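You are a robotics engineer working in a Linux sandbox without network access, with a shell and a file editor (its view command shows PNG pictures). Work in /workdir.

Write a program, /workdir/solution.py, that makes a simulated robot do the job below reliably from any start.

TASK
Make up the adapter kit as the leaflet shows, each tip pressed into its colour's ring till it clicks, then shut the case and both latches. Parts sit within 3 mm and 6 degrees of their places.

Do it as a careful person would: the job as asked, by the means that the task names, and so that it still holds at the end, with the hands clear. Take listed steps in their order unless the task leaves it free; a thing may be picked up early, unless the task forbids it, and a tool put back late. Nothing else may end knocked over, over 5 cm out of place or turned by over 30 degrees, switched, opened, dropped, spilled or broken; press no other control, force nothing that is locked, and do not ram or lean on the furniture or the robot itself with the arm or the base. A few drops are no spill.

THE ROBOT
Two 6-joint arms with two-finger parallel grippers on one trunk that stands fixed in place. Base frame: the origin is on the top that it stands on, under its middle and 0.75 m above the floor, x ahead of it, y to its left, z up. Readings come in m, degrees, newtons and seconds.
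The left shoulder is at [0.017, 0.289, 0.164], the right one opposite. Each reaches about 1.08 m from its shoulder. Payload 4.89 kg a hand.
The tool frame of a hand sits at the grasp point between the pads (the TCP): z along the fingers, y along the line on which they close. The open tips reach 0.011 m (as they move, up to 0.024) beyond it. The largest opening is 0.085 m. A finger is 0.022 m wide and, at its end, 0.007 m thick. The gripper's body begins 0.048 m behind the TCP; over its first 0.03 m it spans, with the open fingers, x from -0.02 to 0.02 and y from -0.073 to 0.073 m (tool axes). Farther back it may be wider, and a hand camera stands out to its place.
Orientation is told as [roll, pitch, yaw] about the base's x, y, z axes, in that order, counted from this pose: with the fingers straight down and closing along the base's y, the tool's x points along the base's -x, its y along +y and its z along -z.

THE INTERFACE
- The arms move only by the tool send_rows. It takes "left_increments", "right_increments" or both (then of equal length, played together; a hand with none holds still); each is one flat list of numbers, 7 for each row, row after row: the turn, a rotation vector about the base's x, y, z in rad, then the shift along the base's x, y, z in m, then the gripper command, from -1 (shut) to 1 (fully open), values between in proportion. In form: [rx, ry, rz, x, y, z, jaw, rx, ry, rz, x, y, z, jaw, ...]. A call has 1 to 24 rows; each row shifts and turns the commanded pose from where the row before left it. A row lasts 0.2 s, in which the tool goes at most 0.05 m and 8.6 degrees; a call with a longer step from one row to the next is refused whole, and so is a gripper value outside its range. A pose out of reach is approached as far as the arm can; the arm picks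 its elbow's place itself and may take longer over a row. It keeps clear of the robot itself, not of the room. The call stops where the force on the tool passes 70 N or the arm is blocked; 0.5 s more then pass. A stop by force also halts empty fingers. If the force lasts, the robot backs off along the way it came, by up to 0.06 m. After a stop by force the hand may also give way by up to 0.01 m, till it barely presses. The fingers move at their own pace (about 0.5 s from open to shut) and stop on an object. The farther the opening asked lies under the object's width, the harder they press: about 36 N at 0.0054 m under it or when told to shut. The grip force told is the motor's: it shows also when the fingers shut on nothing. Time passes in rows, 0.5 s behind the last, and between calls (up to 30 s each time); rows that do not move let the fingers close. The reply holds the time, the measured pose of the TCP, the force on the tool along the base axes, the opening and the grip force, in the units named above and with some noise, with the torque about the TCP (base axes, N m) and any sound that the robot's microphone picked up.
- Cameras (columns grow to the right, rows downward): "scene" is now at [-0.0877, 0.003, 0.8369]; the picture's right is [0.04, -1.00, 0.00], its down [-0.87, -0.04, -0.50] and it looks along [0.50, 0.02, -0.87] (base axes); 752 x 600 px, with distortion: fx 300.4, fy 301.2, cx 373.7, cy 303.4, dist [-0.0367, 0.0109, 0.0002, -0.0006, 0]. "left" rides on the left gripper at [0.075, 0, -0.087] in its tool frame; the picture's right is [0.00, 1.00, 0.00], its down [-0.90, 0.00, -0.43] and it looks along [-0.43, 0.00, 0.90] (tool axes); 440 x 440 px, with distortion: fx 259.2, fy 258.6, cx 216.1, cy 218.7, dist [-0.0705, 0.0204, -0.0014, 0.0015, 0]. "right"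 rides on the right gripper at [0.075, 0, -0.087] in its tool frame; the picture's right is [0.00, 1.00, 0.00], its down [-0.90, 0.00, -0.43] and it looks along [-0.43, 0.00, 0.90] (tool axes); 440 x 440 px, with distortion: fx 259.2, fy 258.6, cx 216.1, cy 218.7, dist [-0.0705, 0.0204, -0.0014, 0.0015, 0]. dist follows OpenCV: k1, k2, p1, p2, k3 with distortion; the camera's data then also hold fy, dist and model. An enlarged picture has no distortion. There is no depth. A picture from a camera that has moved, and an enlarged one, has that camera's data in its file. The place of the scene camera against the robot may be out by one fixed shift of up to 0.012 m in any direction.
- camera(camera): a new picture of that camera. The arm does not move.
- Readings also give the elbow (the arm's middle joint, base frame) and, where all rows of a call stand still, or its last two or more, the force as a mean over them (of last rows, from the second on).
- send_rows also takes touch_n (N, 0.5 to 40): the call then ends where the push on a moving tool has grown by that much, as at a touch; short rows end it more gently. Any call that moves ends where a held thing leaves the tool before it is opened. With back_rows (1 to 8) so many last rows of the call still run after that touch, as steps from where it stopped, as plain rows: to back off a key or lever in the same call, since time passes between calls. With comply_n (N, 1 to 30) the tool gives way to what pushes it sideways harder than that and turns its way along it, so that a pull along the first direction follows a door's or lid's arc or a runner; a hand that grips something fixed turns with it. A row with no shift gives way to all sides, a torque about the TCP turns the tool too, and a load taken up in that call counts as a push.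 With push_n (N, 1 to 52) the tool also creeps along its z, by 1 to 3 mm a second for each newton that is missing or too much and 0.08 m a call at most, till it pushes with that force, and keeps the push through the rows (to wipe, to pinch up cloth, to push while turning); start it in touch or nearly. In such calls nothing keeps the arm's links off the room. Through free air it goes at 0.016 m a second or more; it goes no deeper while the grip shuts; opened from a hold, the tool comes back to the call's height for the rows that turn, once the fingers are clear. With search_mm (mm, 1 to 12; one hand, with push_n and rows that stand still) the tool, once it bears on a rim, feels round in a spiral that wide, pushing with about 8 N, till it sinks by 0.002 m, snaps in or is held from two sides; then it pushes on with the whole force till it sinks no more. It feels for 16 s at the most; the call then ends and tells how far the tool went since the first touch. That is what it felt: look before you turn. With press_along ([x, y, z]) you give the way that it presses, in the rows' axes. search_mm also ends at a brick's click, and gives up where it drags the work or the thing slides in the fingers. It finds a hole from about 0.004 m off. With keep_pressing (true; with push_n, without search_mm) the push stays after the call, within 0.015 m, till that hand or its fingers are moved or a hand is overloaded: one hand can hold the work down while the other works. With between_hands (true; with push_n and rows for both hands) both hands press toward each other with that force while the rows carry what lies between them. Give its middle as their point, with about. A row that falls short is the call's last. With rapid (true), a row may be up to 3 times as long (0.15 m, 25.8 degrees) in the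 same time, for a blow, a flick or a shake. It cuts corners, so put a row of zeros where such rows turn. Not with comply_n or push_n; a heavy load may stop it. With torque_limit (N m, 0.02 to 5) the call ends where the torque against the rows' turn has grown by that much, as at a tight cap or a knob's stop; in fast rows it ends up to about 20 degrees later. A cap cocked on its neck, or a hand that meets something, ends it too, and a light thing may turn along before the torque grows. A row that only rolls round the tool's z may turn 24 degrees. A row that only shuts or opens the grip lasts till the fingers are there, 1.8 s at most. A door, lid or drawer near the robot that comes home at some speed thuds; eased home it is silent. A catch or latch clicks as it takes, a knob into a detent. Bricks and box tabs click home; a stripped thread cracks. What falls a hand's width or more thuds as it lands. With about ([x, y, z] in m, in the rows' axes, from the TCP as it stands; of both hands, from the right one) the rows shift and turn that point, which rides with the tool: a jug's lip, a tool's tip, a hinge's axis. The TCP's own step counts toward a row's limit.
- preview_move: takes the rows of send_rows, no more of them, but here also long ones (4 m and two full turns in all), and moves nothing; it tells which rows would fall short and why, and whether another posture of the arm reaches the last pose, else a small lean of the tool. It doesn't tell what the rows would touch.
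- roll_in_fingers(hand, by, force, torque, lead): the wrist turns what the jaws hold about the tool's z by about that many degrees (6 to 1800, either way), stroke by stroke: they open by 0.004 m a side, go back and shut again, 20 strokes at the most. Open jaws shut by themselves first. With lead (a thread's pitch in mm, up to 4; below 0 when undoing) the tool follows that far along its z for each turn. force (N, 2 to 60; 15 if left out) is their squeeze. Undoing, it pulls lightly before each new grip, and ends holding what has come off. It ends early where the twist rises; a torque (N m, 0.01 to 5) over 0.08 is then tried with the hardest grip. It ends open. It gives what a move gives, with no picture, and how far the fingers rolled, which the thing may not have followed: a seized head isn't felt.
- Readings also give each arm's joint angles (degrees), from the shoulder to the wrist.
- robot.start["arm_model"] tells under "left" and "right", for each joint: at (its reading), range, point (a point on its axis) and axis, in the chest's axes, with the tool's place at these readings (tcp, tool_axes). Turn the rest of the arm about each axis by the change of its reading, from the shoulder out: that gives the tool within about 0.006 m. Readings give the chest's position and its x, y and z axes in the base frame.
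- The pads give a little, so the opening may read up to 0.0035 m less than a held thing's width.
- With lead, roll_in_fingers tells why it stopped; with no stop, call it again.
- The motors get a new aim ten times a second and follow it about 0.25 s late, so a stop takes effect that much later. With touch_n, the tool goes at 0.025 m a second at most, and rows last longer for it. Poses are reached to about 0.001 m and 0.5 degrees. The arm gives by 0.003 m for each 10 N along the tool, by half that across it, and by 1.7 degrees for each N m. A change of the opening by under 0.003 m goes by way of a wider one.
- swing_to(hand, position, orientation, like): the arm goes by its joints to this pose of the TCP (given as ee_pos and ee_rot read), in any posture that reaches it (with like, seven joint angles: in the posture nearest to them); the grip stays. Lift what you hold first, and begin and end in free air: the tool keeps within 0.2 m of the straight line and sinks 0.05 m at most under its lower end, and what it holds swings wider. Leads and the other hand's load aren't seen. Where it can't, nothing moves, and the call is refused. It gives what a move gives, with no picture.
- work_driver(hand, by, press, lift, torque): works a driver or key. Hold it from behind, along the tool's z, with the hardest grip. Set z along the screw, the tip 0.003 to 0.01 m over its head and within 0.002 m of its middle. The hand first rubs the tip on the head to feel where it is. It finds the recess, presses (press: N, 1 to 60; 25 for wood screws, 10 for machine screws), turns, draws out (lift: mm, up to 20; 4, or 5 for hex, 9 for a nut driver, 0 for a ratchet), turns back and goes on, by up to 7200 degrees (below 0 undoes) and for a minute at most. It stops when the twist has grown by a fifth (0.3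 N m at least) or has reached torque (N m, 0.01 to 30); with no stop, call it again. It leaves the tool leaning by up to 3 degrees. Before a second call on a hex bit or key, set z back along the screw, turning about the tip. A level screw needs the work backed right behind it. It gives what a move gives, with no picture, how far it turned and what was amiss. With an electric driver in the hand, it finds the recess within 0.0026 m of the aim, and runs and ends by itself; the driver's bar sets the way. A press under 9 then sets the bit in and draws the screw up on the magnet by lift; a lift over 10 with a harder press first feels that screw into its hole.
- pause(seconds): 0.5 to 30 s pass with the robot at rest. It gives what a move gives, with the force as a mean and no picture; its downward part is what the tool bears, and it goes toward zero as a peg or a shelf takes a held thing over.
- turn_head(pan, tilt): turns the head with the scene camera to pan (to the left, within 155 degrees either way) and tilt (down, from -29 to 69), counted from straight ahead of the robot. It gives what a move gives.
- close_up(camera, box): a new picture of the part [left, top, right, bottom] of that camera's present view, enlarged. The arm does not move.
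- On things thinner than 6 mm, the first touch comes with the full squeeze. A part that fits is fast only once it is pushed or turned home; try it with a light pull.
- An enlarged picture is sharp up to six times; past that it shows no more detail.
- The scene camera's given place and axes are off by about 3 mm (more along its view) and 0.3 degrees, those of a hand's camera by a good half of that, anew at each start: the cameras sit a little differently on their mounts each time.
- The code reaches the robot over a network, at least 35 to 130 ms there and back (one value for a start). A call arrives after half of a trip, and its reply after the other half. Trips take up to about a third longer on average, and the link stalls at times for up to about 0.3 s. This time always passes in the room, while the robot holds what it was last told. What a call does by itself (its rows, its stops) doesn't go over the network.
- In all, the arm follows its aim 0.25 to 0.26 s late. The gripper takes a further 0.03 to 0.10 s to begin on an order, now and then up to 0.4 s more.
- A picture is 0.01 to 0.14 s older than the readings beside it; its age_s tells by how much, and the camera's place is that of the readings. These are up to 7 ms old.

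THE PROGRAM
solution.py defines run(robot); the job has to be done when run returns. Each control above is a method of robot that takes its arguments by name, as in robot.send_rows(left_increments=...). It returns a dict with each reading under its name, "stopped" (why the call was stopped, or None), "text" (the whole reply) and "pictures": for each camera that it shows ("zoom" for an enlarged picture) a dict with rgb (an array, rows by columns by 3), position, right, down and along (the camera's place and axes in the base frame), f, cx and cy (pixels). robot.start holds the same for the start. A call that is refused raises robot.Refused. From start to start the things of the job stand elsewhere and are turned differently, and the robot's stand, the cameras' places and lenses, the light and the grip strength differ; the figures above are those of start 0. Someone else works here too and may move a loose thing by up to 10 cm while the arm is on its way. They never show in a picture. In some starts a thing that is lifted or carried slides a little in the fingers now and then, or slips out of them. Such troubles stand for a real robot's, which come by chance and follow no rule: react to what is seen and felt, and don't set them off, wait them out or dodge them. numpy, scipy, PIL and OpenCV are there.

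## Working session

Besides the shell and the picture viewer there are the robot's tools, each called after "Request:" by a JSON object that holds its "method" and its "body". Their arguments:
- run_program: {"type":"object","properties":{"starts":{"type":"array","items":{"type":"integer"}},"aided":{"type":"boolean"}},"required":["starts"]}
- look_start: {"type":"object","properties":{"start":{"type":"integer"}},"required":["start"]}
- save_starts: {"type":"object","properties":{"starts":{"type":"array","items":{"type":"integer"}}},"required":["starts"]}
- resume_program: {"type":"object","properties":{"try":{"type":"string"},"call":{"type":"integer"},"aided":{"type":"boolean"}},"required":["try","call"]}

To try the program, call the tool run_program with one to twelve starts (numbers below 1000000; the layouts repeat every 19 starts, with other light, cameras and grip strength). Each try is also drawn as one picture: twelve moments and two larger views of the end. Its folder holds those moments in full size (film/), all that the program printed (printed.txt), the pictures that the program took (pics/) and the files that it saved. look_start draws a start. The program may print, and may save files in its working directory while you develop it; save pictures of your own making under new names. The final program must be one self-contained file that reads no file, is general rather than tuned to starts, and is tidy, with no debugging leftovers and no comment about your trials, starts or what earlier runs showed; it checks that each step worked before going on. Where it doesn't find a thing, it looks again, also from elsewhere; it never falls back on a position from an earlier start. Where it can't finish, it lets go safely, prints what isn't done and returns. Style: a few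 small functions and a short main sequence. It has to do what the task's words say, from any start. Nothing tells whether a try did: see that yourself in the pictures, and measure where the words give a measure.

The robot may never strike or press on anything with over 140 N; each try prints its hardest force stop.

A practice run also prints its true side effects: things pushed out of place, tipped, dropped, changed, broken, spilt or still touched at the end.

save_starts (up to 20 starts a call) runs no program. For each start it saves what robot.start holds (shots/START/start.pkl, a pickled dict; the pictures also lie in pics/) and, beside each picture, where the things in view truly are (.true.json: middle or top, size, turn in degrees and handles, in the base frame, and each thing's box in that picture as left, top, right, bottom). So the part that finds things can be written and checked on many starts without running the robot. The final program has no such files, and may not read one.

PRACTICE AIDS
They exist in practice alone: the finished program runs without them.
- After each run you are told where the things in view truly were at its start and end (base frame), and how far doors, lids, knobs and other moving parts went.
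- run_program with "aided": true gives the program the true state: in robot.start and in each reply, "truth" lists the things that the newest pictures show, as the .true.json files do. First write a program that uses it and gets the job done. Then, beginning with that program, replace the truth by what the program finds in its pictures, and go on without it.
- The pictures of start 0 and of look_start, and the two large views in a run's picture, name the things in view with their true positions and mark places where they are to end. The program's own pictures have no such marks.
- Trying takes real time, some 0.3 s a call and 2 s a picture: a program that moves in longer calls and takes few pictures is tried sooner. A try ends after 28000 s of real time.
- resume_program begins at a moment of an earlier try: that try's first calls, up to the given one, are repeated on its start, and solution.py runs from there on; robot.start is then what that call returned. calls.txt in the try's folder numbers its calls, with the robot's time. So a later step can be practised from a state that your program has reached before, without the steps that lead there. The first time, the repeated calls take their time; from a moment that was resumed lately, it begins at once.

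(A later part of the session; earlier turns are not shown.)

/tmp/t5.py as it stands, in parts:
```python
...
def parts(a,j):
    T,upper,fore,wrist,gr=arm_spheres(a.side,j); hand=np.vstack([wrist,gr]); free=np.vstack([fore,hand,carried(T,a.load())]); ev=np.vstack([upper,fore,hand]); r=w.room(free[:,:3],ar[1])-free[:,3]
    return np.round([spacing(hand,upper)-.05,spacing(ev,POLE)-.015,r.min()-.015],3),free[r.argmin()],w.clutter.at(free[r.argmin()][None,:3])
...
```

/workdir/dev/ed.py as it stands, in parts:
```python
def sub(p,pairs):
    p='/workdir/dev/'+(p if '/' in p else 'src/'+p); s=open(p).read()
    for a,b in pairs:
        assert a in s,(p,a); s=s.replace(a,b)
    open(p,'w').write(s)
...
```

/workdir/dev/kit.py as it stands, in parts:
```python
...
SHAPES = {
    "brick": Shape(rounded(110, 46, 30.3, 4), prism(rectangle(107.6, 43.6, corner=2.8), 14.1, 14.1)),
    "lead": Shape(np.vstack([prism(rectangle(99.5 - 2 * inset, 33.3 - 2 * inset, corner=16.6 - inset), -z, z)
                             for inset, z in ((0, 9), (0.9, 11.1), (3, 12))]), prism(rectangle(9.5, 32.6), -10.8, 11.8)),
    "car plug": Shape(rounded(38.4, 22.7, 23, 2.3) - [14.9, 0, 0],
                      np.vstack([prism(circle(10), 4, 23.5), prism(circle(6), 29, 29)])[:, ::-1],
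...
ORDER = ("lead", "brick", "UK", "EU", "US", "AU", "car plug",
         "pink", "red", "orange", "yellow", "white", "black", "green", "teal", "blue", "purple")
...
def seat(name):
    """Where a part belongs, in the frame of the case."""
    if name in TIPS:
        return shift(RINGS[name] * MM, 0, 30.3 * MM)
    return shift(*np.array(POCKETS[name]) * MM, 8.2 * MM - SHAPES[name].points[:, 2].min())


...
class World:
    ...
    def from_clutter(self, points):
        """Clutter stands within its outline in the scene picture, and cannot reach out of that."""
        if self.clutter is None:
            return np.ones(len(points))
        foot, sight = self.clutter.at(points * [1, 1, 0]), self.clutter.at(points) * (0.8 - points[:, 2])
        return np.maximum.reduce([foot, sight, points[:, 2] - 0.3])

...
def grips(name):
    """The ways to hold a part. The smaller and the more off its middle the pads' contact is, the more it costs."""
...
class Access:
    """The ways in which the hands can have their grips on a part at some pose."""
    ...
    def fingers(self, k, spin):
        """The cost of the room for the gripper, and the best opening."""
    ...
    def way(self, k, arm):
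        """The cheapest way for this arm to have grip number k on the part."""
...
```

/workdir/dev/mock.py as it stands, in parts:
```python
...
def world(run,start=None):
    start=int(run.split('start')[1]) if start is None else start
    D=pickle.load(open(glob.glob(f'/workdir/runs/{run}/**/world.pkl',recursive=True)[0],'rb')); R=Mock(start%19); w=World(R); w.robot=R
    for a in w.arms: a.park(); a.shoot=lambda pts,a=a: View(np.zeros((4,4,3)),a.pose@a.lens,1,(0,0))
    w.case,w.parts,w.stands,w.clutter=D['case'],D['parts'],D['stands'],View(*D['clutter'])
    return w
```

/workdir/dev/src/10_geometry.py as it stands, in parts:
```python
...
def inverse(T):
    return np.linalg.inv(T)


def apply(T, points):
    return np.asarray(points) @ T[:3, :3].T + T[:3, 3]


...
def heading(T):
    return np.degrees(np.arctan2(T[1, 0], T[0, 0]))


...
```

```bash
cd /workdir/dev; cat src/36_survey.py src/40_motion.py src/50_world.py
```

```text
# ---------------------------------------------------------------- surveying the table

def overview(camera):
    """The table as the scene camera sees it, laid together from enlarged pictures and seen from above."""
    eye, pitch = camera.whole.eye, 0.7 * MM
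    rows, columns = np.mgrid[:int(0.58 / pitch), :int(1.16 / pitch)]
    ground = np.stack([0.66 - rows * pitch, 0.58 - columns * pitch, 0 * rows], -1)
    view = View(0 * ground, shift(*eye) @ turn("z", 90) @ DOWN, eye[2] / pitch, np.array([0.58 - eye[1], 0.66 - eye[0]]) / pitch)
    tiles = [camera.shoot(camera.whole.pose, prism(rectangle(0.3, 0.39, x, y), 0, 0))
             for x in (0.21, 0.5) for y in (-0.385, 0, 0.385)]
    for border, tile in itertools.product((-6, 0), tiles):
        pixels = tile.project(ground)
        inside = tile.inside(pixels, border)
        view.rgb[inside] = tile.sample(pixels)[inside]
    return view


def case_boxes(case, lid):
    """The case's lower half with its latches, and the five sides of its lid."""
    hinge = case @ shift(0, 0.1665, 0.022) @ turn("x", -lid)
    return ([box((-143, 143), (-31, 163), (0, FOAM), case), box((-145, 145), (159, 172), (0, 27), case),
             box((-145, 145), (-33, -28), (0, 22), case)]
            + [box((s * 140, s * 145), (-33, 163), (0, 22), case) for s in (-1, 1)]
            + [box((x - 17, x + 17), (-69, -31), (0, 20), case) for x in (-80, 80)],
            [box((-146, 146), (-199, 0), (38, 43), hinge)]
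            + [box((-146, 146), y, (0, 43), hinge) for y in ((-8, 0), (-203, -194))]
            + [box((s * 140, s * 146), (-199, 0), (0, 43), hinge) for s in (-1, 1)])


def find_stands(view, case):
    """The poses of the board and of the tray."""
    lower, lid = case_boxes(case, 108)
    poses = []
    for shape, paint in ((BOARD, "board"), (TRAY, "grey")):
        like = likeness(view, paint) * ramp(view.bright, 0.3, 0.5)
        like[silhouette(view, corners(lid))] = 0.3
        like[silhouette(view, corners(lower))] = 0
        length, width, _ = np.ptp(shape.points, axis=0) / MM
        top = shape.points[:, 2].max()
        _, pose = match(view, like, patch(length, width, 5 * MM, 5, 20), top, 5 * MM, range(0, 180, 4))
        starts = [shift(x, y, -top) @ pose @ turn("z", spin) for spin in range(0, 360, 90)
                  for x, y in itertools.product((-0.012, 0, 0.012), repeat=2)]
        fits = [refine(shape, start, [view], FLAT, (8, 5, 3, 2, 1.3, 1), lid) for start in starts]
        poses.append(max(fits, key=lambda f: f[1])[0])
    return poses


def stand_boxes(board, tray):
    rim = [((-111, 111), (s * 81, s * 86)) for s in (-1, 1)] + [((s * 106, s * 111), (-86, 86)) for s in (-1, 1)]
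    return ([box((-115.5, 115.5), (-103, 103), (0, 16), board), box((-108, 108), (-83, 83), (0, 4), tray)]
            + [box(x, y, (0, 12.5), tray) for x, y in rim])


def blank(view):
    """Paint the parked arms, and the floor beyond the table's edge, as bare table."""
    spheres = np.vstack([POLE[:4]] + [arm_spheres(side, PARKED)[1] for side in SIDES])
    arms = silhouette(view, [ball(s[:3], s[3] + 0.012) for s in spheres if s[2] < 0.6])
    arms[int(view.project([0.108, 0, 0])[1]):] = True
    floor = np.logical_and.accumulate((likeness(view, "wood") < 0.5).mean(0)[::-1] > 0.85)[::-1]
    view.rgb[arms | floor] = view.white * PAINT["wood"]
    view.apart, view.blurred, view.likes = None, {}, {}


def find_clutter(view, boxes):
    """A coarse view that holds the distance from big things on the table other than these boxes."""
    def patches(mask, radius):
        disc = np.hypot(*np.mgrid[-radius:radius + 1, -radius:radius + 1]) < radius + 0.5
        core = ndimage.binary_opening(np.pad(mask, 20, "edge"), disc)[20:-20, 20:-20]
        return ndimage.binary_dilation(core, iterations=radius // 2, mask=mask)

    strange = cv2.blur(np.minimum(view.apart["wood"], view.apart["shade"]).clip(0, 0.11), (9, 9)) > 0.062
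    strange = (strange & ~silhouette(view, corners(boxes), 5 * MM))[::6, ::6]
    strange = patches(strange, 8) | patches(strange & (view.apart["white"][::6, ::6] > 0.15), 3)
    strange[0, 0] = True
    signed = ndimage.distance_transform_edt(~strange) - ndimage.distance_transform_edt(strange)
    return View(signed * 6 * view.pixel_size(np.zeros(3)), view.pose, view.f / 6, view.centre / 6)


def spot(view, name, free):
    """The score and rough pose of the likeliest place of a part, among the pixels that are free."""
    like = likeness(view, {"lead": "blue", "brick": "grey"}.get(name, paint_of(name))) * free
    if name in TIPS:
        return match(view, like, patch(18, 10, MM, 4, 6), 19 * MM, MM, range(0, 180, 30))
    if name in HEADS:
        return match(view, like, patch(38, 34, 2 * MM, 8, 6), 19 * MM, 2 * MM, range(0, 90, 30))
    if name == "car plug":
        return match(view, like, patch(60, 24, 2 * MM, 5, 6), 16 * MM, 2 * MM, range(0, 180, 10))
    if name == "lead":  # by its blue tie
        score, pose = match(view, like, patch(9, 32, MM, 2, 5), 23 * MM, MM, range(0, 180, 15))
        return score, shift(z=-8 * MM) @ pose
    size = view.pixel_size(view.at_height(view.middle, 0))  # the brick, by its plain top with edges all round
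    edges = ramp(ndimage.gaussian_gradient_magnitude(np.log(view.bright + 0.1), MM / size) * MM / size, 0.008, 0.03)
    top, rim = patch(98, 34, 2 * MM, 3, 4).clip(0), patch(98, 34, 2 * MM, 3, 4).clip(None, 0) / -2
    image = np.dstack([like * ramp(view.bright, 0.4, 0.8), edges * free])
    score, pose = match(view, image, np.dstack([top, rim - top]), 30 * MM, 2 * MM, range(0, 180, 5))
    return score - 0.9, shift(z=-13 * MM) @ pose


# ---------------------------------------------------------------- moving the arms

class Arm:
    def __init__(self, robot, side, world):
        self.robot, self.side, self.world = robot, side, world
        self.read(robot.start)
        self.aim, self.jaw, self.held, self.heard = self.pose, self.opening, None, ""
        self.camera = Camera(robot, side)
        self.camera.offset = self.camera.whole.eye - apply(self.pose, LENS)
        self.lens = inverse(self.pose) @ shift(*-self.camera.offset) @ self.camera.whole.pose

    def read(self, reply):
        self.pose = shift(*reply[self.side + "_ee_pos"])
        self.pose[:3, :3] = Rotation.from_euler("xyz", reply[self.side + "_ee_rot"], degrees=True).as_matrix()
        self.pose = self.pose @ DOWN
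        self.opening, self.force = reply[self.side + "_opening"], np.array(reply[self.side + "_wrist_force"])
        joints = arm_joints(self.side, self.pose, slack=12)
        self.joints = self.joints if joints is None else joints

    def play(self, poses, **options):
        """Go through the poses, one row each; False if the arm did not get to the last."""
        self.heard = ""
        for first in range(0, len(poses), 24):
            part = poses[first:first + 24]
            steps = [change(a, b) for a, b in zip([self.aim] + part, part)]
            rows = [float(x) for v in steps for x in (*v[3:], *v[:3], np.clip(self.jaw / 0.0425 - 1, -1, 1))]
            reply = self.robot.send_rows(**{self.side + "_increments": rows}, **options)
            self.read(reply)
            self.heard += "".join(line for line in reply["text"].splitlines() if "heard" in line)
            if reply["stopped"] or gap(self.pose, part[-1])[0] > 6 * MM:
                self.aim = self.pose
                return False
            self.aim = changed(part[-1], 0.3 * np.any(steps) * change(part[-1], self.pose))  # most of a miss is chance
        return True

    def line(self, goal, step=0.04, **options):
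        distance, angle = gap(self.aim, goal)
        count = int(max(distance / step, angle / 8)) + 1
        way = change(self.aim, goal)
        return self.play([changed(self.aim, way * (k + 1) / count) for k in range(count)], **options)

    def grip(self, opening):
        self.jaw = opening
        self.play([self.aim])

    def load(self):
        """Spheres for the fingertips and for what they hold, in the tool's frame."""
        ends = beads([0, -self.jaw / 2, 0.01], [0, self.jaw / 2, 0.01], 0.018)
        if not self.held:
            return ends
        points = apply(self.held.pose, skin(SHAPES[self.held.name].bounds, 0.03))
        return np.vstack([ends, np.c_[points, np.full(len(points), 0.004)]])

    def slack(self, joints, other, boxes, load=None):
        """How much more room than it needs the arm has in this posture; with a load, also its gripper."""
        T, upper, fore, wrist, gripper = arm_spheres(self.side, joints)
        hand = np.vstack([wrist, gripper])
        free = np.vstack([fore, wrist] if load is None else [fore, hand, carried(T, load)])
        every = np.vstack([upper, fore, hand])
        return min(spacing(hand, upper) - 0.05, spacing(every, POLE) - 0.015, spacing(every, other) - 0.06,
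                   (self.world.room(free[:, :3], boxes) - free[:, 3]).min() - 0.015,
                   (distances(upper[-16:, :3], boxes) - upper[-16:, 3]).min() - 0.02)

    def other(self, parked=False):
        """Spheres for the other arm."""
        arm = next(a for a in self.world.arms if a is not self)
        return np.vstack(arm_spheres(arm.side, PARKED if parked else arm.joints)[1:])

    def between(self, a, b):
        """Postures from a to b that are one row apart."""
        poses = [arm_frames(self.side, q)[0] for q in np.linspace(a, b, 9)]
        widest = max(max(d / 0.044, angle / 7.6) for d, angle in map(gap, poses, poses[1:]))
        return list(np.linspace(a, b, int(8 * widest) + 2)[1:])

    def route(self, goal):
        """The shortest clear way to the goal posture, by way of raised ones if need be."""
        around = self.other(), self.world.boxes(), self.load()
        raised = [arm_joints(self.side, shift(-near, 0, rise) @ arm_frames(self.side, q)[0] @ shift(z=-back))
                  for q in (self.joints, goal) for near, rise, back in DETOURS]
        stops = [self.joints, goal, PARKED, np.r_[PARKED[:5], goal[5]]] + [q for q in raised if q is not None]
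        ends = [min(self.slack(q, *around) - 0.002, 0) for q in stops[:2]] + [0] * len(stops)

        @functools.lru_cache(None)
        def spare(i, j):
            return min(self.slack(q, *around) for q in self.between(stops[i], stops[j])) - min(ends[i], ends[j])

        ways = [(0, *middle, 1) for n in range(4) for middle in itertools.permutations(range(2, len(stops)), n)]
        ways.sort(key=lambda way: sum(effort(stops[i], stops[j]) for i, j in zip(way, way[1:])))
        for least, way in itertools.product((0, -0.012), ways):
            if all(spare(i, j) >= least for i, j in zip(way, way[1:])):
                return [q for i, j in zip(way, way[1:]) for q in self.between(stops[i], stops[j])]
        raise Trouble("no clear way for the %s arm" % self.side)

    def travel(self, goal):
        """Go to a posture through free air, with the other arm out of the way."""
        for arm in self.world.arms:
            if arm is not self and goal is not PARKED:
                arm.park()
        if not self.play([arm_frames(self.side, q)[0] for q in self.route(goal)]):
            raise Trouble("the %s arm was stopped on its way" % self.side)

    def park(self):
        if effort(self.joints, PARKED) > 5:
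            self.travel(PARKED)

    def shoot(self, points):
        covers = [(self.pose @ frame, half + MM) for frame, half in finger_boxes(self.opening)]
        return self.camera.shoot(self.pose @ self.lens, points, covers)

    def viewpoint(self, points, earlier=(), away=0.1):
        """The cost and posture of a good look at the points, from another side than the earlier views."""
        middle, other, boxes, options = points.mean(0), self.other(parked=True), self.world.boxes(), []
        tall = [b for b in boxes if b[0][2, 3] > 0.06]
        around = [b for b in boxes if distances(middle[None], [b])[0] > 0.005]
        for yaw, (pitch, roll), more in itertools.product(range(0, 360, 30), LEANS, (0, 0.06, 0.14)):
            T = shift(*middle) @ turn("z", yaw) @ turn("y", pitch) @ turn("x", roll) @ DOWN @ shift(z=-away - more)
            joints, eye = arm_joints(self.side, T), (T @ self.lens)[:3, 3]
            if joints is not None:
                apart = min([angle_between(eye - middle, view.eye - middle) for view in earlier], default=90)
                steep = angle_between(eye - middle, [0, 0, 1])
                cost = effort(self.joints, joints) + 12 * max(38 - apart, 0) + 1500 * more + 4 * max(steep - 30, 0)
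                options.append((cost, joints, eye))
        choice = np.inf, None
        for cost, joints, eye in sorted(options, key=lambda o: o[0]):
            if cost < choice[0] and hidden(eye, points, tall).mean() < 0.15:
                slack = self.slack(joints, other, boxes, self.load())
                cost += 6000 * max(0.015 - slack, 0) + 300 * hidden(eye, middle[None] + [0, 0, 0.005], around).mean()
                if slack > 0 and cost < choice[0]:
                    choice = cost, joints
        return choice


DETOURS = [(0, 0.05, 0), (0, 0.12, 0), (0, 0.25, 0), (0.07, 0.08, 0), (0, 0.03, 0.1)]
LEANS = [(0, 0), (20, 0), (-15, 0), (0, 22), (0, -22), (42, 0), (20, 35), (20, -35)]


def effort(a, b):
    return np.linalg.norm((a - b) * [1.5, 1.5, 1.2, 0.7, 0.7, 0.4])


# ---------------------------------------------------------------- what is where

class World:
    """What is known of the table and of the things on it."""

    def __init__(self, robot):
        self.arms, self.camera = [Arm(robot, side, self) for side in SIDES], Camera(robot, "scene")
        self.parts, self.packed, self.stands, self.lid = {}, [], [], 108
        self.case, self.scene, self.clutter = None, None, None

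    def boxes(self, without=None):
        """Everything on the table but the clutter and what the hands hold; also where unseen parts might be."""
        if self.case is None:
            return [box((100, 750), (-700, 700), (0, 215))]
        lower, lid = case_boxes(self.case, self.lid)
        parts = [b for name, pose in self.parts.items() if name != without for b in SHAPES[name].boxes(pose)]
        return lower + lid + stand_boxes(*self.stands) + parts

    def missing(self):
        return [name for name in ORDER if name not in self.parts and all(
            not arm.held or arm.held.name != name for arm in self.arms)]

    def from_clutter(self, points):
        """Clutter stands within its outline in the scene picture, and cannot reach out of that."""
        if self.clutter is None:
            return np.ones(len(points))
        foot, sight = self.clutter.at(points * [1, 1, 0]), self.clutter.at(points) * (0.8 - points[:, 2])
        return np.maximum.reduce([foot, sight, points[:, 2] - 0.3])

    def room(self, points, boxes):
        """How far each point is from the table, its ends, its clutter, these boxes and parts not yet found."""
        x, y, z = points.T
        return np.minimum.reduce([distances(points, boxes), self.from_clutter(points),
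                                  z - 0.045 * bool(self.missing()), 0.72 - x, 0.72 - abs(y)])

    def look(self, points, earlier=(), arms=None, away=0.1):
        """A hand camera's view of the points, from another side than the earlier views."""
        (_, joints), arm = min(((arm.viewpoint(points, earlier, away), arm) for arm in arms or self.arms),
                               key=lambda option: option[0][0])
        if joints is None:
            raise Trouble("no place to look from")
        arm.travel(joints)
        return arm.shoot(points)

    def ring_points(self):
        return apply(self.case, prism(rectangle(275, 50), FOAM, FOAM) * MM)

    def look_over(self, calibrating=False):
        """Take in the whole table with the scene camera."""
        for arm in self.arms:
            arm.park()
        view = overview(self.camera)
        if self.scene:
            view.pose, view.white = self.scene.pose, self.scene.white
        else:
            self.case, share = find_case(view)
            if share < 0.3:
                raise Trouble("the case is not to be seen")
            view.white = foam_colour(view, self.case)
        blank(view)
        self.scene = view
        self.map_table()

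    def map_table(self):
        self.stands = find_stands(self.scene, self.case)
        self.clutter = find_clutter(self.scene, self.boxes())

    def calibrate(self):
        """Measure on the row of rings how the cameras truly sit."""
        rough = self.case
        for arm in self.arms:
            views = []
            for _ in range(3):
                views.append(self.look(apply(self.case, prism(rectangle(280, 90), FOAM, FOAM) * MM), views, [arm], 0.15))
            start, _ = find_case(views[0], heading(self.case) + np.arange(-4, 5, 2))

            def poses(v):
                return [view.pose @ inverse(view.pose @ twist(v[6:])) @ changed(start, v[:6]) for view in views]

            v, shares = fit(RING_ROW, views, poses, FLAT + (0.003,) * 6, (6, 4, 3, 2, 1.3, 1, 0.8))
            if min(shares) < 0.4:
                raise Trouble("the %s camera does not find the rings" % arm.side)
            arm.camera.white = np.mean([foam_colour(view, pose) for view, pose in zip(views, poses(v))], axis=0)
            arm.camera.error, self.case = arm.camera.error @ twist(v[6:]), changed(start, v[:6])
        seen = self.scene.pose = shift(*change(rough, self.case)[:3]) @ self.scene.pose
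        v, _ = fit(RING_ROW, [self.scene], lambda u: [seen @ inverse(seen @ twist(u)) @ self.case],
                   (0.008,) * 3 + (0.005,) * 3, (3, 2, 1.3, 1))
        self.scene.pose = seen @ twist(v)
        self.map_table()

    def free(self, view, name, dismissed):
        """For each pixel, how ready one is to believe that it shows this part."""
        size = view.rgb.shape[1::-1]
        ground = view.at_height(np.dstack(np.meshgrid(*[np.linspace(0, n - 1, n // 5) for n in size])), 0)
        apart = self.clutter.sample(self.clutter.project(ground)) + 0.045 * (name in ("brick", "lead"))
        free = cv2.resize(ramp(apart, 0, 0.005) * ramp(abs(ground[..., 1]), 0.56, 0.52), size)
        lower, lid = case_boxes(self.case, self.lid)
        parts = [apply(pose, piece) for other, pose in self.parts.items() for piece in SHAPES[other].pieces]
        ring = [apply(self.case, RING_ROW.pieces[list(TIPS).index(name)])] if name in TIPS else []
        free[silhouette(view, corners(lower))] *= 0.4
        if paint_of(name) == "white" and kind(name) in ("head", "tip"):
            free[silhouette(view, [apply(self.stands[1], TRAY.points)], 3 * MM)] *= 0.5
        free[silhouette(view, corners(lid + view.covers) + parts + ring + dismissed, 1.5 * MM)] = 0
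        return free

    def inspect(self, name, near):
        """Look closely at what may be this part or one like it. Returns the fit, if it is one."""
        names = [head for head in HEADS if head not in self.packed] if name in HEADS else [name]
        views, typical, reach = [], TYPICAL[kind(name)], np.linalg.norm(SHAPES[name].points, axis=1).max() + 0.013
        for count in range(1, 6):
            views.append(self.look(ball(near[:3, 3], reach), views))
            if count > 1:
                found, lead = recognise(names, views, near, self.boxes(without=name))
                if found.score > (1.04 - 0.08 * count) * typical and lead > 0.1 - 0.02 * count:
                    return found
                if found.score > 0.45 * typical:
                    near = found.pose
                elif count > 2 or found.score < 0.1 * typical:
                    return None

    def searches(self):
        """Views to search in, each with the least score that is worth a closer look."""
        yield self.scene, 0.35
        grid = np.stack(np.meshgrid(np.arange(0.13, 0.52, 0.02), np.arange(-0.49, 0.5, 0.02), [0.015]), -1).reshape(-1, 3)
        lower, lid = case_boxes(self.case, self.lid)
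        grid = grid[(self.clutter.at(grid) > 0) & (distances(grid, lower) > 0.005)]
        for points, least in ((grid[hidden(self.scene.eye, grid, lid)], 0.42), (grid, 0.25)):
            while len(points):
                near = np.linalg.norm(points - points[0], axis=1) < 0.13
                try:
                    yield self.look(np.vstack([points[near], ball(points[near].mean(0), 0.04)]), away=0.16), least
                except Trouble:
                    pass
                points = points[~near]
            yield self.scene, 0.14

    def survey(self):
        """Find every part whose place is not known."""
        rejected = collections.defaultdict(list)
        for view, least in self.searches():
            for name in self.missing():
                dismissed = rejected[name if name in TIPS else kind(name)]
                for _ in range(5 if name in HEADS else 2):
                    score, near = spot(view, name, self.free(view, name, dismissed))
                    if score < least:
                        break
                    found = self.inspect(name, near)
                    if not found or found.name in self.parts:
                        dismissed.append(ball(near[:3, 3], np.ptp(SHAPES[name].points[:, 1]) / 2 + 0.006))
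                    if found:
                        self.parts[found.name] = found.pose
                    if name in self.parts:
                        break
            if not self.missing():
                self.clutter = find_clutter(self.scene, self.boxes())
                return
        raise Trouble("not found: " + ", ".join(self.missing()))
```

```bash
cd /workdir/dev; cat src/60_plan.py evalplan.py mock.py mkworlds.py tails/dbg.py tails/survey.py build.sh ed.py; nproc; free -g
```

```text
# ---------------------------------------------------------------- choosing how to hold a part

Grip = collections.namedtuple("Grip", "cost tool width")  # the tool's pose in the part's frame
Way = collections.namedtuple("Way", "cost part opening joints")  # the part's pose, turned to suit the grip
Plan = collections.namedtuple("Plan", "cost arm grip pick put")
Held = collections.namedtuple("Held", "name pose width")  # the part's pose in the tool's frame
NO_PLAN = Plan(np.inf, None, None, None, None)
HOVER = 0.06


@functools.lru_cache(None)
def grips(name):
    """The ways to hold a part. The smaller and the more off its middle the pads' contact is, the more it costs."""
    shape, found = SHAPES[name], []
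    for side in [np.eye(4), turn("x", 90) if name in TIPS else turn("z", 90)]:
        points = apply(inverse(side), shape.points if name in TIPS else shape.pieces[0]) / MM
        near, far = points[:, 1].min(), points[:, 1].max()
        faces = [points[abs(points[:, 1] - y) < 0.25][:, ::2] for y in (near, far)]
        low, high = np.max([f.min(0) for f in faces], axis=0), np.min([f.max(0) for f in faces], axis=0)
        face = np.stack(np.meshgrid(*[np.linspace(a, b, int(b - a) + 2) for a, b in zip(low, high)]), -1).reshape(-1, 2)
        reaches = (np.ptp(points[:, 0]) / 2 - 1.6, -5, 1, 7, 11, 17)
        depths = FOAM + 1.8 - seat(name)[2, 3] / MM + np.arange(-10.5, 15, 3.5)
        if side[2, 2] < 0.5:
            depths = (-4.4,)
        for pitch, sign, reach, depth in itertools.product(PITCHES * (far - near < 60), (-1, 1), reaches, depths):
            along, across = np.array([[sign * np.sin(np.radians(pitch)), -np.cos(np.radians(pitch))],
                                      [sign * np.cos(np.radians(pitch)), np.sin(np.radians(pitch))]])
            end = np.array([(low[0] + high[0]) / 2 + sign * (reach - 11 * abs(across[0])), depth + 11 * across[1]])
            bites = np.min([11 - abs((face - end) @ across), (end - face) @ along, 37 - (end - face) @ along], axis=0)
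            if bites.max() > 2.4:
                touched = face[bites > 0]
                spread, lever = np.sqrt(touched.var(0).sum()), touched[:, 0].mean()
                cost = (4 / bites.max()) ** 2 + (4 / spread) ** 2 + (lever / (spread + 3)) ** 2
                tool = side @ shift(end[0] * MM, (near + far) / 2 * MM, end[1] * MM) @ turn("y", -sign * pitch) @ DOWN
                tool = tool @ shift(z=-fingertip((far - near) * MM))
                found += [Grip(cost, tool @ turn("z", flip), (far - near) * MM) for flip in (0, 180)]
    return found


PITCHES = (0, 10, 20, 30, 45, 60, 75, 90, 105, 125, 145)


@functools.lru_cache(None)
def gripper_skin(opening):
    fingers = finger_boxes(opening)
    return np.vstack([skin(fingers[:2] + fingers[3:5], 4 * MM), skin(fingers[2::3], 7 * MM), skin(palm_boxes(opening), 0.013)])


def tightness(world, tool, opening, boxes):
    """A cost that grows as the gripper comes near to things; infinite if it would touch one."""
    points = apply(tool, gripper_skin(opening))
    gaps = np.r_[separations(points, boxes + [BOTTOM]).min(1), world.from_clutter(points).min() - 2 * MM]
    return np.sum((2.2 * MM / gaps) ** 2) if gaps.min() > 0.8 * MM else np.inf


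BOTTOM = box((-999, 999), (-999, 999), (-99, 0))


def above(tool, height=HOVER):
    """The pose from which the open fingers come down around a part."""
    up = np.array([0, 0, 1]) - tool[2, 1] * tool[:3, 1]
    return shift(*height * up / np.linalg.norm(up)) @ tool


class Access:
    """The ways in which the hands can have their grips on a part at some pose."""

    def __init__(self, world, name, pose, margins):
        self.world, self.name, self.margins, self.boxes = world, name, margins, world.boxes(without=name)
        self.near = [b for b, d in zip(self.boxes, separations(pose[None, :3, 3], self.boxes)) if d < 0.19]
        if name in TIPS:
            pose = shift(*pose[:3, 3]) @ turn("z", np.degrees(np.arctan2(pose[1, 2], pose[0, 2]))) @ turn(
                "y", angle_between(pose[:3, 2], [0, 0, 1])) if pose[2, 2] < 0.9999 else pose
        self.poses = np.array([pose @ T for T in spins(name)])
        self.tools = self.poses[None] @ np.array([grip.tool for grip in grips(name)])[:, None]
        tilts, cants = np.degrees([np.arccos(-self.tools[..., 2, 2].clip(-1, 1)), np.arcsin(abs(self.tools[..., 2, 1]).clip(0, 1))])
        ends = np.array([fingertip(grip.width) for grip in grips(name)])[:, None]
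        lowest = self.tools[..., 2, 3] + self.tools[..., 2, 2] * ends - abs(self.tools[..., 2, 0]) * 0.011
        possible = (tilts < 73) & (cants < 63) & (lowest > apply(pose, SHAPES[name].points)[:, 2].min() + 0.8 * MM)
        self.leaning = np.where(possible, (tilts / 55) ** 2 + (cants / 40) ** 2, np.inf)
        self.way, self.fingers = functools.lru_cache(None)(self.way), functools.lru_cache(None)(self.fingers)

    def fingers(self, k, spin):
        """The cost of the room for the gripper, and the best opening."""
        tool, width, own = self.tools[k, spin], grips(self.name)[k].width, SHAPES[self.name].boxes(self.poses[spin])
        if tightness(self.world, tool, width, self.near) == np.inf:
            return np.inf, None
        cost, opening = min((tightness(self.world, tool, width + 2 * margin, self.near + own[:1]), width + 2 * margin)
                            for margin in self.margins)
        clear = cost < np.inf and all(tightness(self.world, above(tool, height), opening, self.near) < np.inf
                                      for height in (0.012, 0.03, HOVER))
        return (cost if clear else np.inf), opening

    def way(self, k, arm):
        """The cheapest way for this arm to have grip number k on the part."""
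        options, other, choice = [], arm.other(parked=True), Way(np.inf, None, None, None)
        for spin in np.flatnonzero(self.leaning[k] < np.inf):
            tool = self.tools[k, spin]
            low, high = arm_joints(arm.side, tool), arm_joints(arm.side, above(tool))
            if low is not None and high is not None:
                options.append((self.leaning[k, spin] + effort(high, PARKED) / 250, spin, low, high))
        for cost, spin, low, high in sorted(options, key=lambda option: option[0]):
            if cost + 0.8 < choice.cost:
                slack = min(arm.slack(joints, other, self.boxes) for joints in (low, high))
                room, opening = self.fingers(k, spin) if slack > 0 else (np.inf, None)
                if cost + room + ramp(slack, 0.02, 0) < choice.cost:
                    choice = Way(cost + room + ramp(slack, 0.02, 0), self.poses[spin], opening, high)
        return choice


def transfer(source, goal, limit=30):
    """The cheapest plan to take the part from one access to the other."""
    options, choice = grips(source.name), NO_PLAN._replace(cost=limit)
    bounds = np.array([grip.cost for grip in options]) + source.leaning.min(1) + goal.leaning.min(1)
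    for k, arm in itertools.product(np.argsort(bounds), source.world.arms):
        if bounds[k] + 3 > choice.cost:
            break
        pick = source.way(k, arm)
        if options[k].cost + pick.cost + 1 < choice.cost:
            cost = options[k].cost + pick.cost + goal.way(k, arm).cost
            if cost < choice.cost:
                choice = Plan(cost, arm, options[k], pick, goal.way(k, arm))
    return choice if choice.arm else NO_PLAN
import sys,time
from mock import *
from multiprocessing import Pool
cv2.setNumThreads(1)
def one(s):
    w=world(f'off/{s}',s); out=[]; T=0
    for n in ORDER:
        t=time.process_time(); p=transfer(Access(w,n,w.parts[n],(0.007,0.004,0.0025)),Access(w,n,w.case@seat(n),(0.004,0.002))); t=time.process_time()-t; T+=t
        tilt=angle_between(w.parts[n][:3,2],[0,0,1])
        if not p.arm: out.append(f'NO {n}/{tilt:.0f} {t:.0f}s')
        elif p.cost>7 or t>4 or len(sys.argv)>1: out.append(f"{n}/{tilt:.0f} {p.arm.side[0]} {p.cost:.1f}={p.grip.cost:.1f}+{p.pick.cost:.1f}+{p.put.cost:.1f} p{angle_between(p.grip.tool[:3,2],[0,0,-1]):.0f} {t:.0f}s")
        w.parts[n]=w.case@seat(n); w.packed.append(n)
    print(s,f'{T:.0f}s','; '.join(out),flush=True)
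Pool(2).map(one,[int(a) for a in sys.argv[1:]] or range(19),1)
from common import *
import kit
from kit import *
class Mock:
    def __init__(s,start):
        s.start=load_start(start); s.T={}; s.jaw={}; s.rows=0
        for a in SIDES:
            T=shift(*s.start[a+'_ee_pos']); T[:3,:3]=Rot.from_euler('xyz',s.start[a+'_ee_rot'],degrees=True).as_matrix(); s.T[a]=T@DOWN; s.jaw[a]=0.085
    def camera(s,camera): return s.start
    def send_rows(s,**k):
        r=dict(stopped=None,text='')
        for a in SIDES:
            for row in np.reshape(k.get(a+'_increments',[]),(-1,7)):
                assert np.linalg.norm(row[:3])<np.radians(8.6) and np.linalg.norm(row[3:6])<0.05,row
                s.T[a]=changed(s.T[a],np.r_[row[3:6],row[:3]]); s.jaw[a]=(row[6]+1)*0.0425; s.rows+=1
            r[a+'_ee_pos']=s.T[a][:3,3]; r[a+'_ee_rot']=Rot.from_matrix((s.T[a]@DOWN)[:3,:3]).as_euler('xyz',degrees=True); r[a+'_opening']=s.jaw[a]; r[a+'_wrist_force']=[0,0,0]
        return r
def world(run,start=None):
    start=int(run.split('start')[1]) if start is None else start
    D=pickle.load(open(glob.glob(f'/workdir/runs/{run}/**/world.pkl',recursive=True)[0],'rb')); R=Mock(start%19); w=World(R); w.robot=R
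    for a in w.arms: a.park(); a.shoot=lambda pts,a=a: View(np.zeros((4,4,3)),a.pose@a.lens,1,(0,0))
    w.case,w.parts,w.stands,w.clutter=D['case'],D['parts'],D['stands'],View(*D['clutter'])
    return w
from mock import *
from multiprocessing import Pool
cv2.setNumThreads(1)
def one(s):
    D=caldata(s); m=D['mosaic']; TR={NAME[k]:t for k,t in D['truth'].items() if k in NAME}; K={v:k for k,v in NAME.items()}
    w=World(Mock(s)); w.case=D['case']; blank(m); w.scene=m; w.map_table(); out=[]
    for n in ORDER:
        t=TR.get(n)
        if t is None:
            sc,P=spot(m,n,w.free(m,n,[])); P=shift(*m.at_height(m.project(P[:3,3]),0.0215))
        else:
            pts=SHAPES[n].points; P=shift(*t['centre'])@turn('z',t['yaw'])@shift(*-(pts.min(0)+pts.max(0))/2)
            if t['tilt']>3 and len(D.get(K[n],[]))>1:
                f,lead=recognise([n],D[K[n]],shift(*t['centre']),w.boxes()); P=f.pose; out.append((n,round(f.score,2),round(angle_between(P[:3,2],[0,0,1])),t['tilt']))
            elif t['tilt']>3: out.append((n,'no views'))
        w.parts[n]=P
    w.clutter=find_clutter(m,w.boxes()); os.makedirs(f'/workdir/runs/off/{s}',exist_ok=True)
    pickle.dump(dict(parts=w.parts,case=w.case,stands=w.stands,clutter=(w.clutter.rgb,w.clutter.pose,w.clutter.f,w.clutter.centre)),open(f'/workdir/runs/off/{s}/world.pkl','wb'))
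    print(s,str(out).replace('np.float64',''),flush=True)
Pool(2).map(one,range(19),1)


# ---- development harness
import pickle, time, traceback, sys
NAME={'white power brick':'brick','tied white lead':'lead','black car plug':'car plug','round pin mains head':'EU','three pin mains head':'UK','flat pin mains head':'US','slant pin mains head':'AU','kit case':'case',**{c+' barrel tip':c for c in TIPS}}
class Rec:
    def __init__(s,r): s.r=r; s.calls=[]; s.start=r.start; s.Refused=r.Refused; s.truth={}; s.note(r.start)
    def note(s,reply):
        for t in reply.get('truth') or []: s.truth[NAME.get(t['name'],t['name'])]=dict(t,call=len(s.calls))
    def __getattr__(s,n):
        def f(**k):
            reply=getattr(s.r,n)(**k); s.note(reply)
            c=dict(reply); c['pictures']={a:dict(p,rgb=cv2.imencode('.png',p['rgb'])[1]) for a,p in (reply.get('pictures') or {}).items()}
            s.calls.append((n,k,c))
            if reply.get('stopped') or 'heard' in reply['text']: say('   ',n,{a:b for a,b in k.items() if 'incr' not in a},'stopped:',reply.get('stopped'),[l for l in reply['text'].splitlines() if 'heard' in l])
            return reply
        return f
LINES=[]; R=None; W=[]
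def say(*a):
    LINES.append(f"{len(R.calls):4d} "+' '.join(str(x) for x in a))
    if type(R.r).__name__=='Fake': print(LINES[-1])
def P(T): return f"[{' '.join('%.1f'%(1000*x) for x in T[:3,3])} y{heading(T):.0f} t{angle_between(T[:3,2],[0,0,1]):.0f}]"
def show(x):
    if isinstance(x,np.ndarray): return P(x) if x.shape==(4,4) else np.round(x,3).tolist() if x.size<8 else '..'
    if isinstance(x,float): return round(x,3)
    if isinstance(x,(list,tuple)): return "("+",".join(str(show(y)) for y in x)+")" if len(x)<5 else '..'
    if isinstance(x,Arm): return x.side
    return x if isinstance(x,(str,int,bool,type(None))) else '_'
def traced(f,label):
    def g(*a,**k):
        t=time.process_time()
        try: r=f(*a,**k)
        except Trouble as e: say(label,show(a),'TROUBLE',e); raise
        t=time.process_time()-t
        say(label,show(a),'->',show(r),f'{t:.0f}s' if t>3 else ''); return r
    return g
for n in TRACE:
    if '.' in n: c,m=n.split('.'); setattr(globals()[c],m,traced(getattr(globals()[c],m),m))
    else: globals()[n]=traced(globals()[n],n)
_init=World.__init__
def init(s,*a): W.append(s); _init(s,*a)
World.__init__=init
_run=run
def run(robot):
    global R
    R=Rec(robot); t0=time.time(); c0=time.process_time()
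    try: _run(R)
    finally:
        print('real',round(time.time()-t0),'cpu',round(time.process_time()-c0),'calls',len(R.calls),'troubles',sum('TROUBLE' in l for l in LINES))
        if type(robot).__name__!='Fake':
            open('log.txt','w').write('\n'.join(LINES)+'\n'); pickle.dump((dict(R.start),R.calls),open('tape.pkl','wb'))

TRACE=['recognise','spot','find_case','World.inspect']
def run(robot):
    w=World(robot)
    try:
        w.look_over(); w.calibrate(); w.survey()
    except Trouble as e: print('TROUBLE',e)
    pickle.dump(dict(parts=w.parts,case=w.case,stands=w.stands,clutter=(w.clutter.rgb,w.clutter.pose,w.clutter.f,w.clutter.centre)),open('world.pkl','wb'))
#!/bin/bash
cd /workdir; cat dev/src/*.py > dev/kit.py; cp dev/kit.py solution.py
for t in "$@"; do cat dev/tails/$t.py >> solution.py; done
python3 -m py_compile solution.py
def sub(p,pairs):
    p='/workdir/dev/'+(p if '/' in p else 'src/'+p); s=open(p).read()
    for a,b in pairs:
        assert a in s,(p,a); s=s.replace(a,b)
    open(p,'w').write(s)
def between(p,a,b,new):
    p='/workdir/dev/'+(p if '/' in p else 'src/'+p); s=open(p).read(); i=s.index(a); j=s.index(b,i+1) if b else len(s)
    open(p,'w').write(s[:i]+new+s[j:])
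2
               total        used        free      shared  buff/cache   available
Mem:               3           0           3           0           0           3
Swap:              0           0           0
```

```bash
cd /workdir/dev; export OMP_NUM_THREADS=1; python3 - <<'E'
from ed import *
sub('60_plan.py',[("""        faces = [points""","""        if far - near > 60:
            continue
        faces = [points"""),("PITCHES * (far - near < 60)","PITCHES")])
E
./build.sh; time python3 evalplan.py 0 1
```

```text
1 129s lead/0 r 3.4=0.7+1.1+1.6 p10 2s; brick/0 l 3.2=0.4+0.7+2.0 p0 1s; UK/0 l 3.4=1.1+0.7+1.6 p0 7s; EU/0 l 3.3=1.1+0.6+1.6 p0 10s; US/0 l 3.7=1.1+1.0+1.6 p0 7s; NO AU/34 5s; car plug/0 l 16.7=11.3+3.2+2.2 p20 4s; pink/0 r 3.1=0.6+0.6+1.9 p0 8s; red/0 r 3.7=0.7+0.8+2.2 p0 10s; orange/0 r 3.7=0.6+0.8+2.3 p0 11s; yellow/0 l 3.2=0.8+1.2+1.2 p0 21s; NO white/90 2s; black/0 l 3.3=0.9+1.4+1.0 p20 11s; green/0 r 3.6=0.6+0.9+2.2 p0 10s; teal/0 r 3.7=0.7+0.9+2.2 p0 11s; blue/0 l 3.4=0.6+0.6+2.2 p0 7s; NO purple/90 2s
0 164s lead/0 r 3.5=0.7+1.2+1.6 p10 2s; brick/0 l 3.2=0.4+0.7+2.0 p0 1s; UK/0 r 3.4=1.1+0.8+1.6 p0 6s; NO EU/24 5s; US/30 l 3.7=1.1+1.0+1.6 p0 5s; AU/0 l 3.3=1.1+0.7+1.5 p0 6s; NO car plug/0 4s; pink/0 l 3.6=0.7+1.0+1.9 p0 12s; red/0 r 3.9=0.7+1.0+2.2 p10 17s; orange/0 l 4.2=1.2+1.7+1.3 p20 12s; yellow/0 l 3.3=0.8+1.3+1.2 p0 44s; NO white/90 2s; NO black/90 2s; green/0 r 3.7=0.7+0.8+2.2 p10 6s; teal/0 l 3.4=0.9+1.4+1.1 p10 15s; blue/0 r 3.7=0.7+0.9+2.2 p10 15s; purple/0 l 2.6=0.8+0.6+1.2 p0 11s
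real	2m45.449s
user	4m28.625s
sys	0m25.018s
```

```bash
cd /workdir/dev; export OMP_NUM_THREADS=1; cat > /tmp/p1.py <<'E'
import sys; sys.path.insert(0,'/workdir/dev')
from mock import *
for n in ('white','EU','UK','car plug','brick','lead'): print(n,len(grips(n)))
for s,n in ((1,'AU'),(1,'white'),(1,'purple'),(0,'EU'),(0,'car plug'),(0,'white'),(0,'black')):
    w=world(f'off/{s}',s)
    for m in ORDER[:ORDER.index(n)]: w.parts[m]=w.case@seat(m); w.packed.append(m)
    A=Access(w,n,w.parts[n],(0.007,0.004,0.0025)); B=Access(w,n,w.case@seat(n),(0.004,0.002))
    P=w.parts[n]; print(s,n,np.round(P[:3,3]*1000,1),np.round(P[:3,2],2),'low',round(apply(P,SHAPES[n].points)[:,2].min()*1000,1),'board',np.round(apply(inverse(w.stands[0]),P[:3,3])*1000),'tray',np.round(apply(inverse(w.stands[1]),P[:3,3])*1000),'case',np.round(apply(inverse(w.case),P[:3,3])*1000))
    a=np.isfinite(A.leaning).any(1); b=np.isfinite(B.leaning).any(1)
    fa=np.array([any(A.fingers(k,sp)[0]<np.inf for sp in np.flatnonzero(np.isfinite(A.leaning[k]))) for k in np.flatnonzero(a&b)])
    print('   ',a.sum(),b.sum(),(a&b).sum(),'fingers ok',fa.sum(),'clutter',w.from_clutter(P[None,:3,3]))
E
python3 /tmp/p1.py
```

```text
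white 1504
EU 2540
UK 2540
car plug 2888
brick 1800
lead 1524
1 AU [ 400.9 -146.2   18. ] [ 0.55 -0.    0.83] low 1.2 board [-54. 118.  18.] tray [ 116. -520.   18.] case [272. 143.  18.]
    1172 1120 1006 fingers ok 104 clutter [0.07723351]
1 white [166.6 -76.6   6. ] [-0.93 -0.38  0.  ] low 0.0 board [-124. -116.    6.] tray [-118. -451.    6.] case [192. -88.   6.]
    580 736 172 fingers ok 26 clutter [0.30850488]
1 purple [ 151.3 -236.9    5.9] [-1.   -0.03  0.  ] low -0.0 board [  36. -132.    6.] tray [-134. -611.    6.] case [ 351. -111.    6.]
    604 736 172 fingers ok 66 clutter [0.33104897]
0 EU [ 177.3 -332.9   19.1] [ 0.   -0.4   0.92] low 0.8 board [ 132. -106.   19.] tray [-110. -707.   19.] case [461. -59.  19.]
    1408 1120 1120 fingers ok 1116 clutter [0.28367448]
0 car plug [231.2 480.   12. ] [0. 0. 1.] low 0.5 board [-681.  -50.   12.] tray [-52. 106.  12.] case [-353.  -26.   12.]
    1964 1964 1964 fingers ok 741 clutter [0.06420442]
0 white [ 385.4 -405.1    5.9] [ 0.88 -0.47 -0.  ] low -0.0 board [205. 102.   6.] tray [  97. -780.    6.] case [528. 151.   6.]
    580 736 172 fingers ok 0 clutter [0.07737001]
0 black [144.1  54.7   6. ] [-0.99 -0.16 -0.  ] low 0.0 board [-256. -139.    6.] tray [-141. -319.    6.] case [  75. -102.    6.]
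    620 736 172 fingers ok 66 clutter [0.32969925]
```

```bash
cd /workdir/dev; export OMP_NUM_THREADS=1; cat > /tmp/p1.py <<'E'
import sys; sys.path.insert(0,'/workdir/dev')
from mock import *
for s,n in ((1,'AU'),(1,'white'),(1,'purple'),(0,'EU'),(0,'car plug'),(0,'white'),(0,'black')):
    w=world(f'off/{s}',s)
    for m in ORDER[:ORDER.index(n)]: w.parts[m]=w.case@seat(m); w.packed.append(m)
    A=Access(w,n,w.parts[n],(0.007,0.004,0.0025)); B=Access(w,n,w.case@seat(n),(0.004,0.002))
    P=w.parts[n]; print(s,n,np.round(P[:3,3]*1000,1),'case',np.round(w.case[:2,3]*1000),round(heading(w.case)))
    a=np.isfinite(A.leaning).any(1); b=np.isfinite(B.leaning).any(1); ks=np.flatnonzero(a&b)
    fb=np.array([any(B.fingers(k,sp)[0]<np.inf for sp in np.flatnonzero(np.isfinite(B.leaning[k]))) for k in ks]); print('  goal fingers',fb.sum())
    for arm in w.arms:
        pa=np.array([A.way(k,arm).cost<99 for k in ks[::3]]); pb=np.array([B.way(k,arm).cost<99 for k in ks[::3]])
        print('  ',arm.side,len(pa),pa.sum(),pb.sum(),(pa&pb).sum())
E
python3 /tmp/p1.py
```

```text
1 AU [ 400.9 -146.2   18. ] case [245. 119.] -87
  goal fingers 117
   left 336 29 36 0
   right 336 29 38 0
1 white [166.6 -76.6   6. ] case [245. 119.] -87
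  goal fingers 80
   left 58 0 17 0
   right 58 2 19 0
1 purple [ 151.3 -236.9    5.9] case [245. 119.] -87
  goal fingers 40
   left 58 0 14 0
   right 58 0 13 0
0 EU [ 177.3 -332.9   19.1] case [248. 127.] -91
  goal fingers 124
   left 374 28 36 0
   right 374 20 37 0
0 car plug [231.2 480.   12. ] case [248. 127.] -91
  goal fingers 231
   left 655 0 75 0
   right 655 0 79 0
0 white [ 385.4 -405.1    5.9] case [248. 127.] -91
  goal fingers 80
   left 58 0 17 0
   right 58 0 18 0
0 black [144.1  54.7   6. ] case [248. 127.] -91
  goal fingers 80
   left 58 0 28 0
   right 58 0 28 0
```

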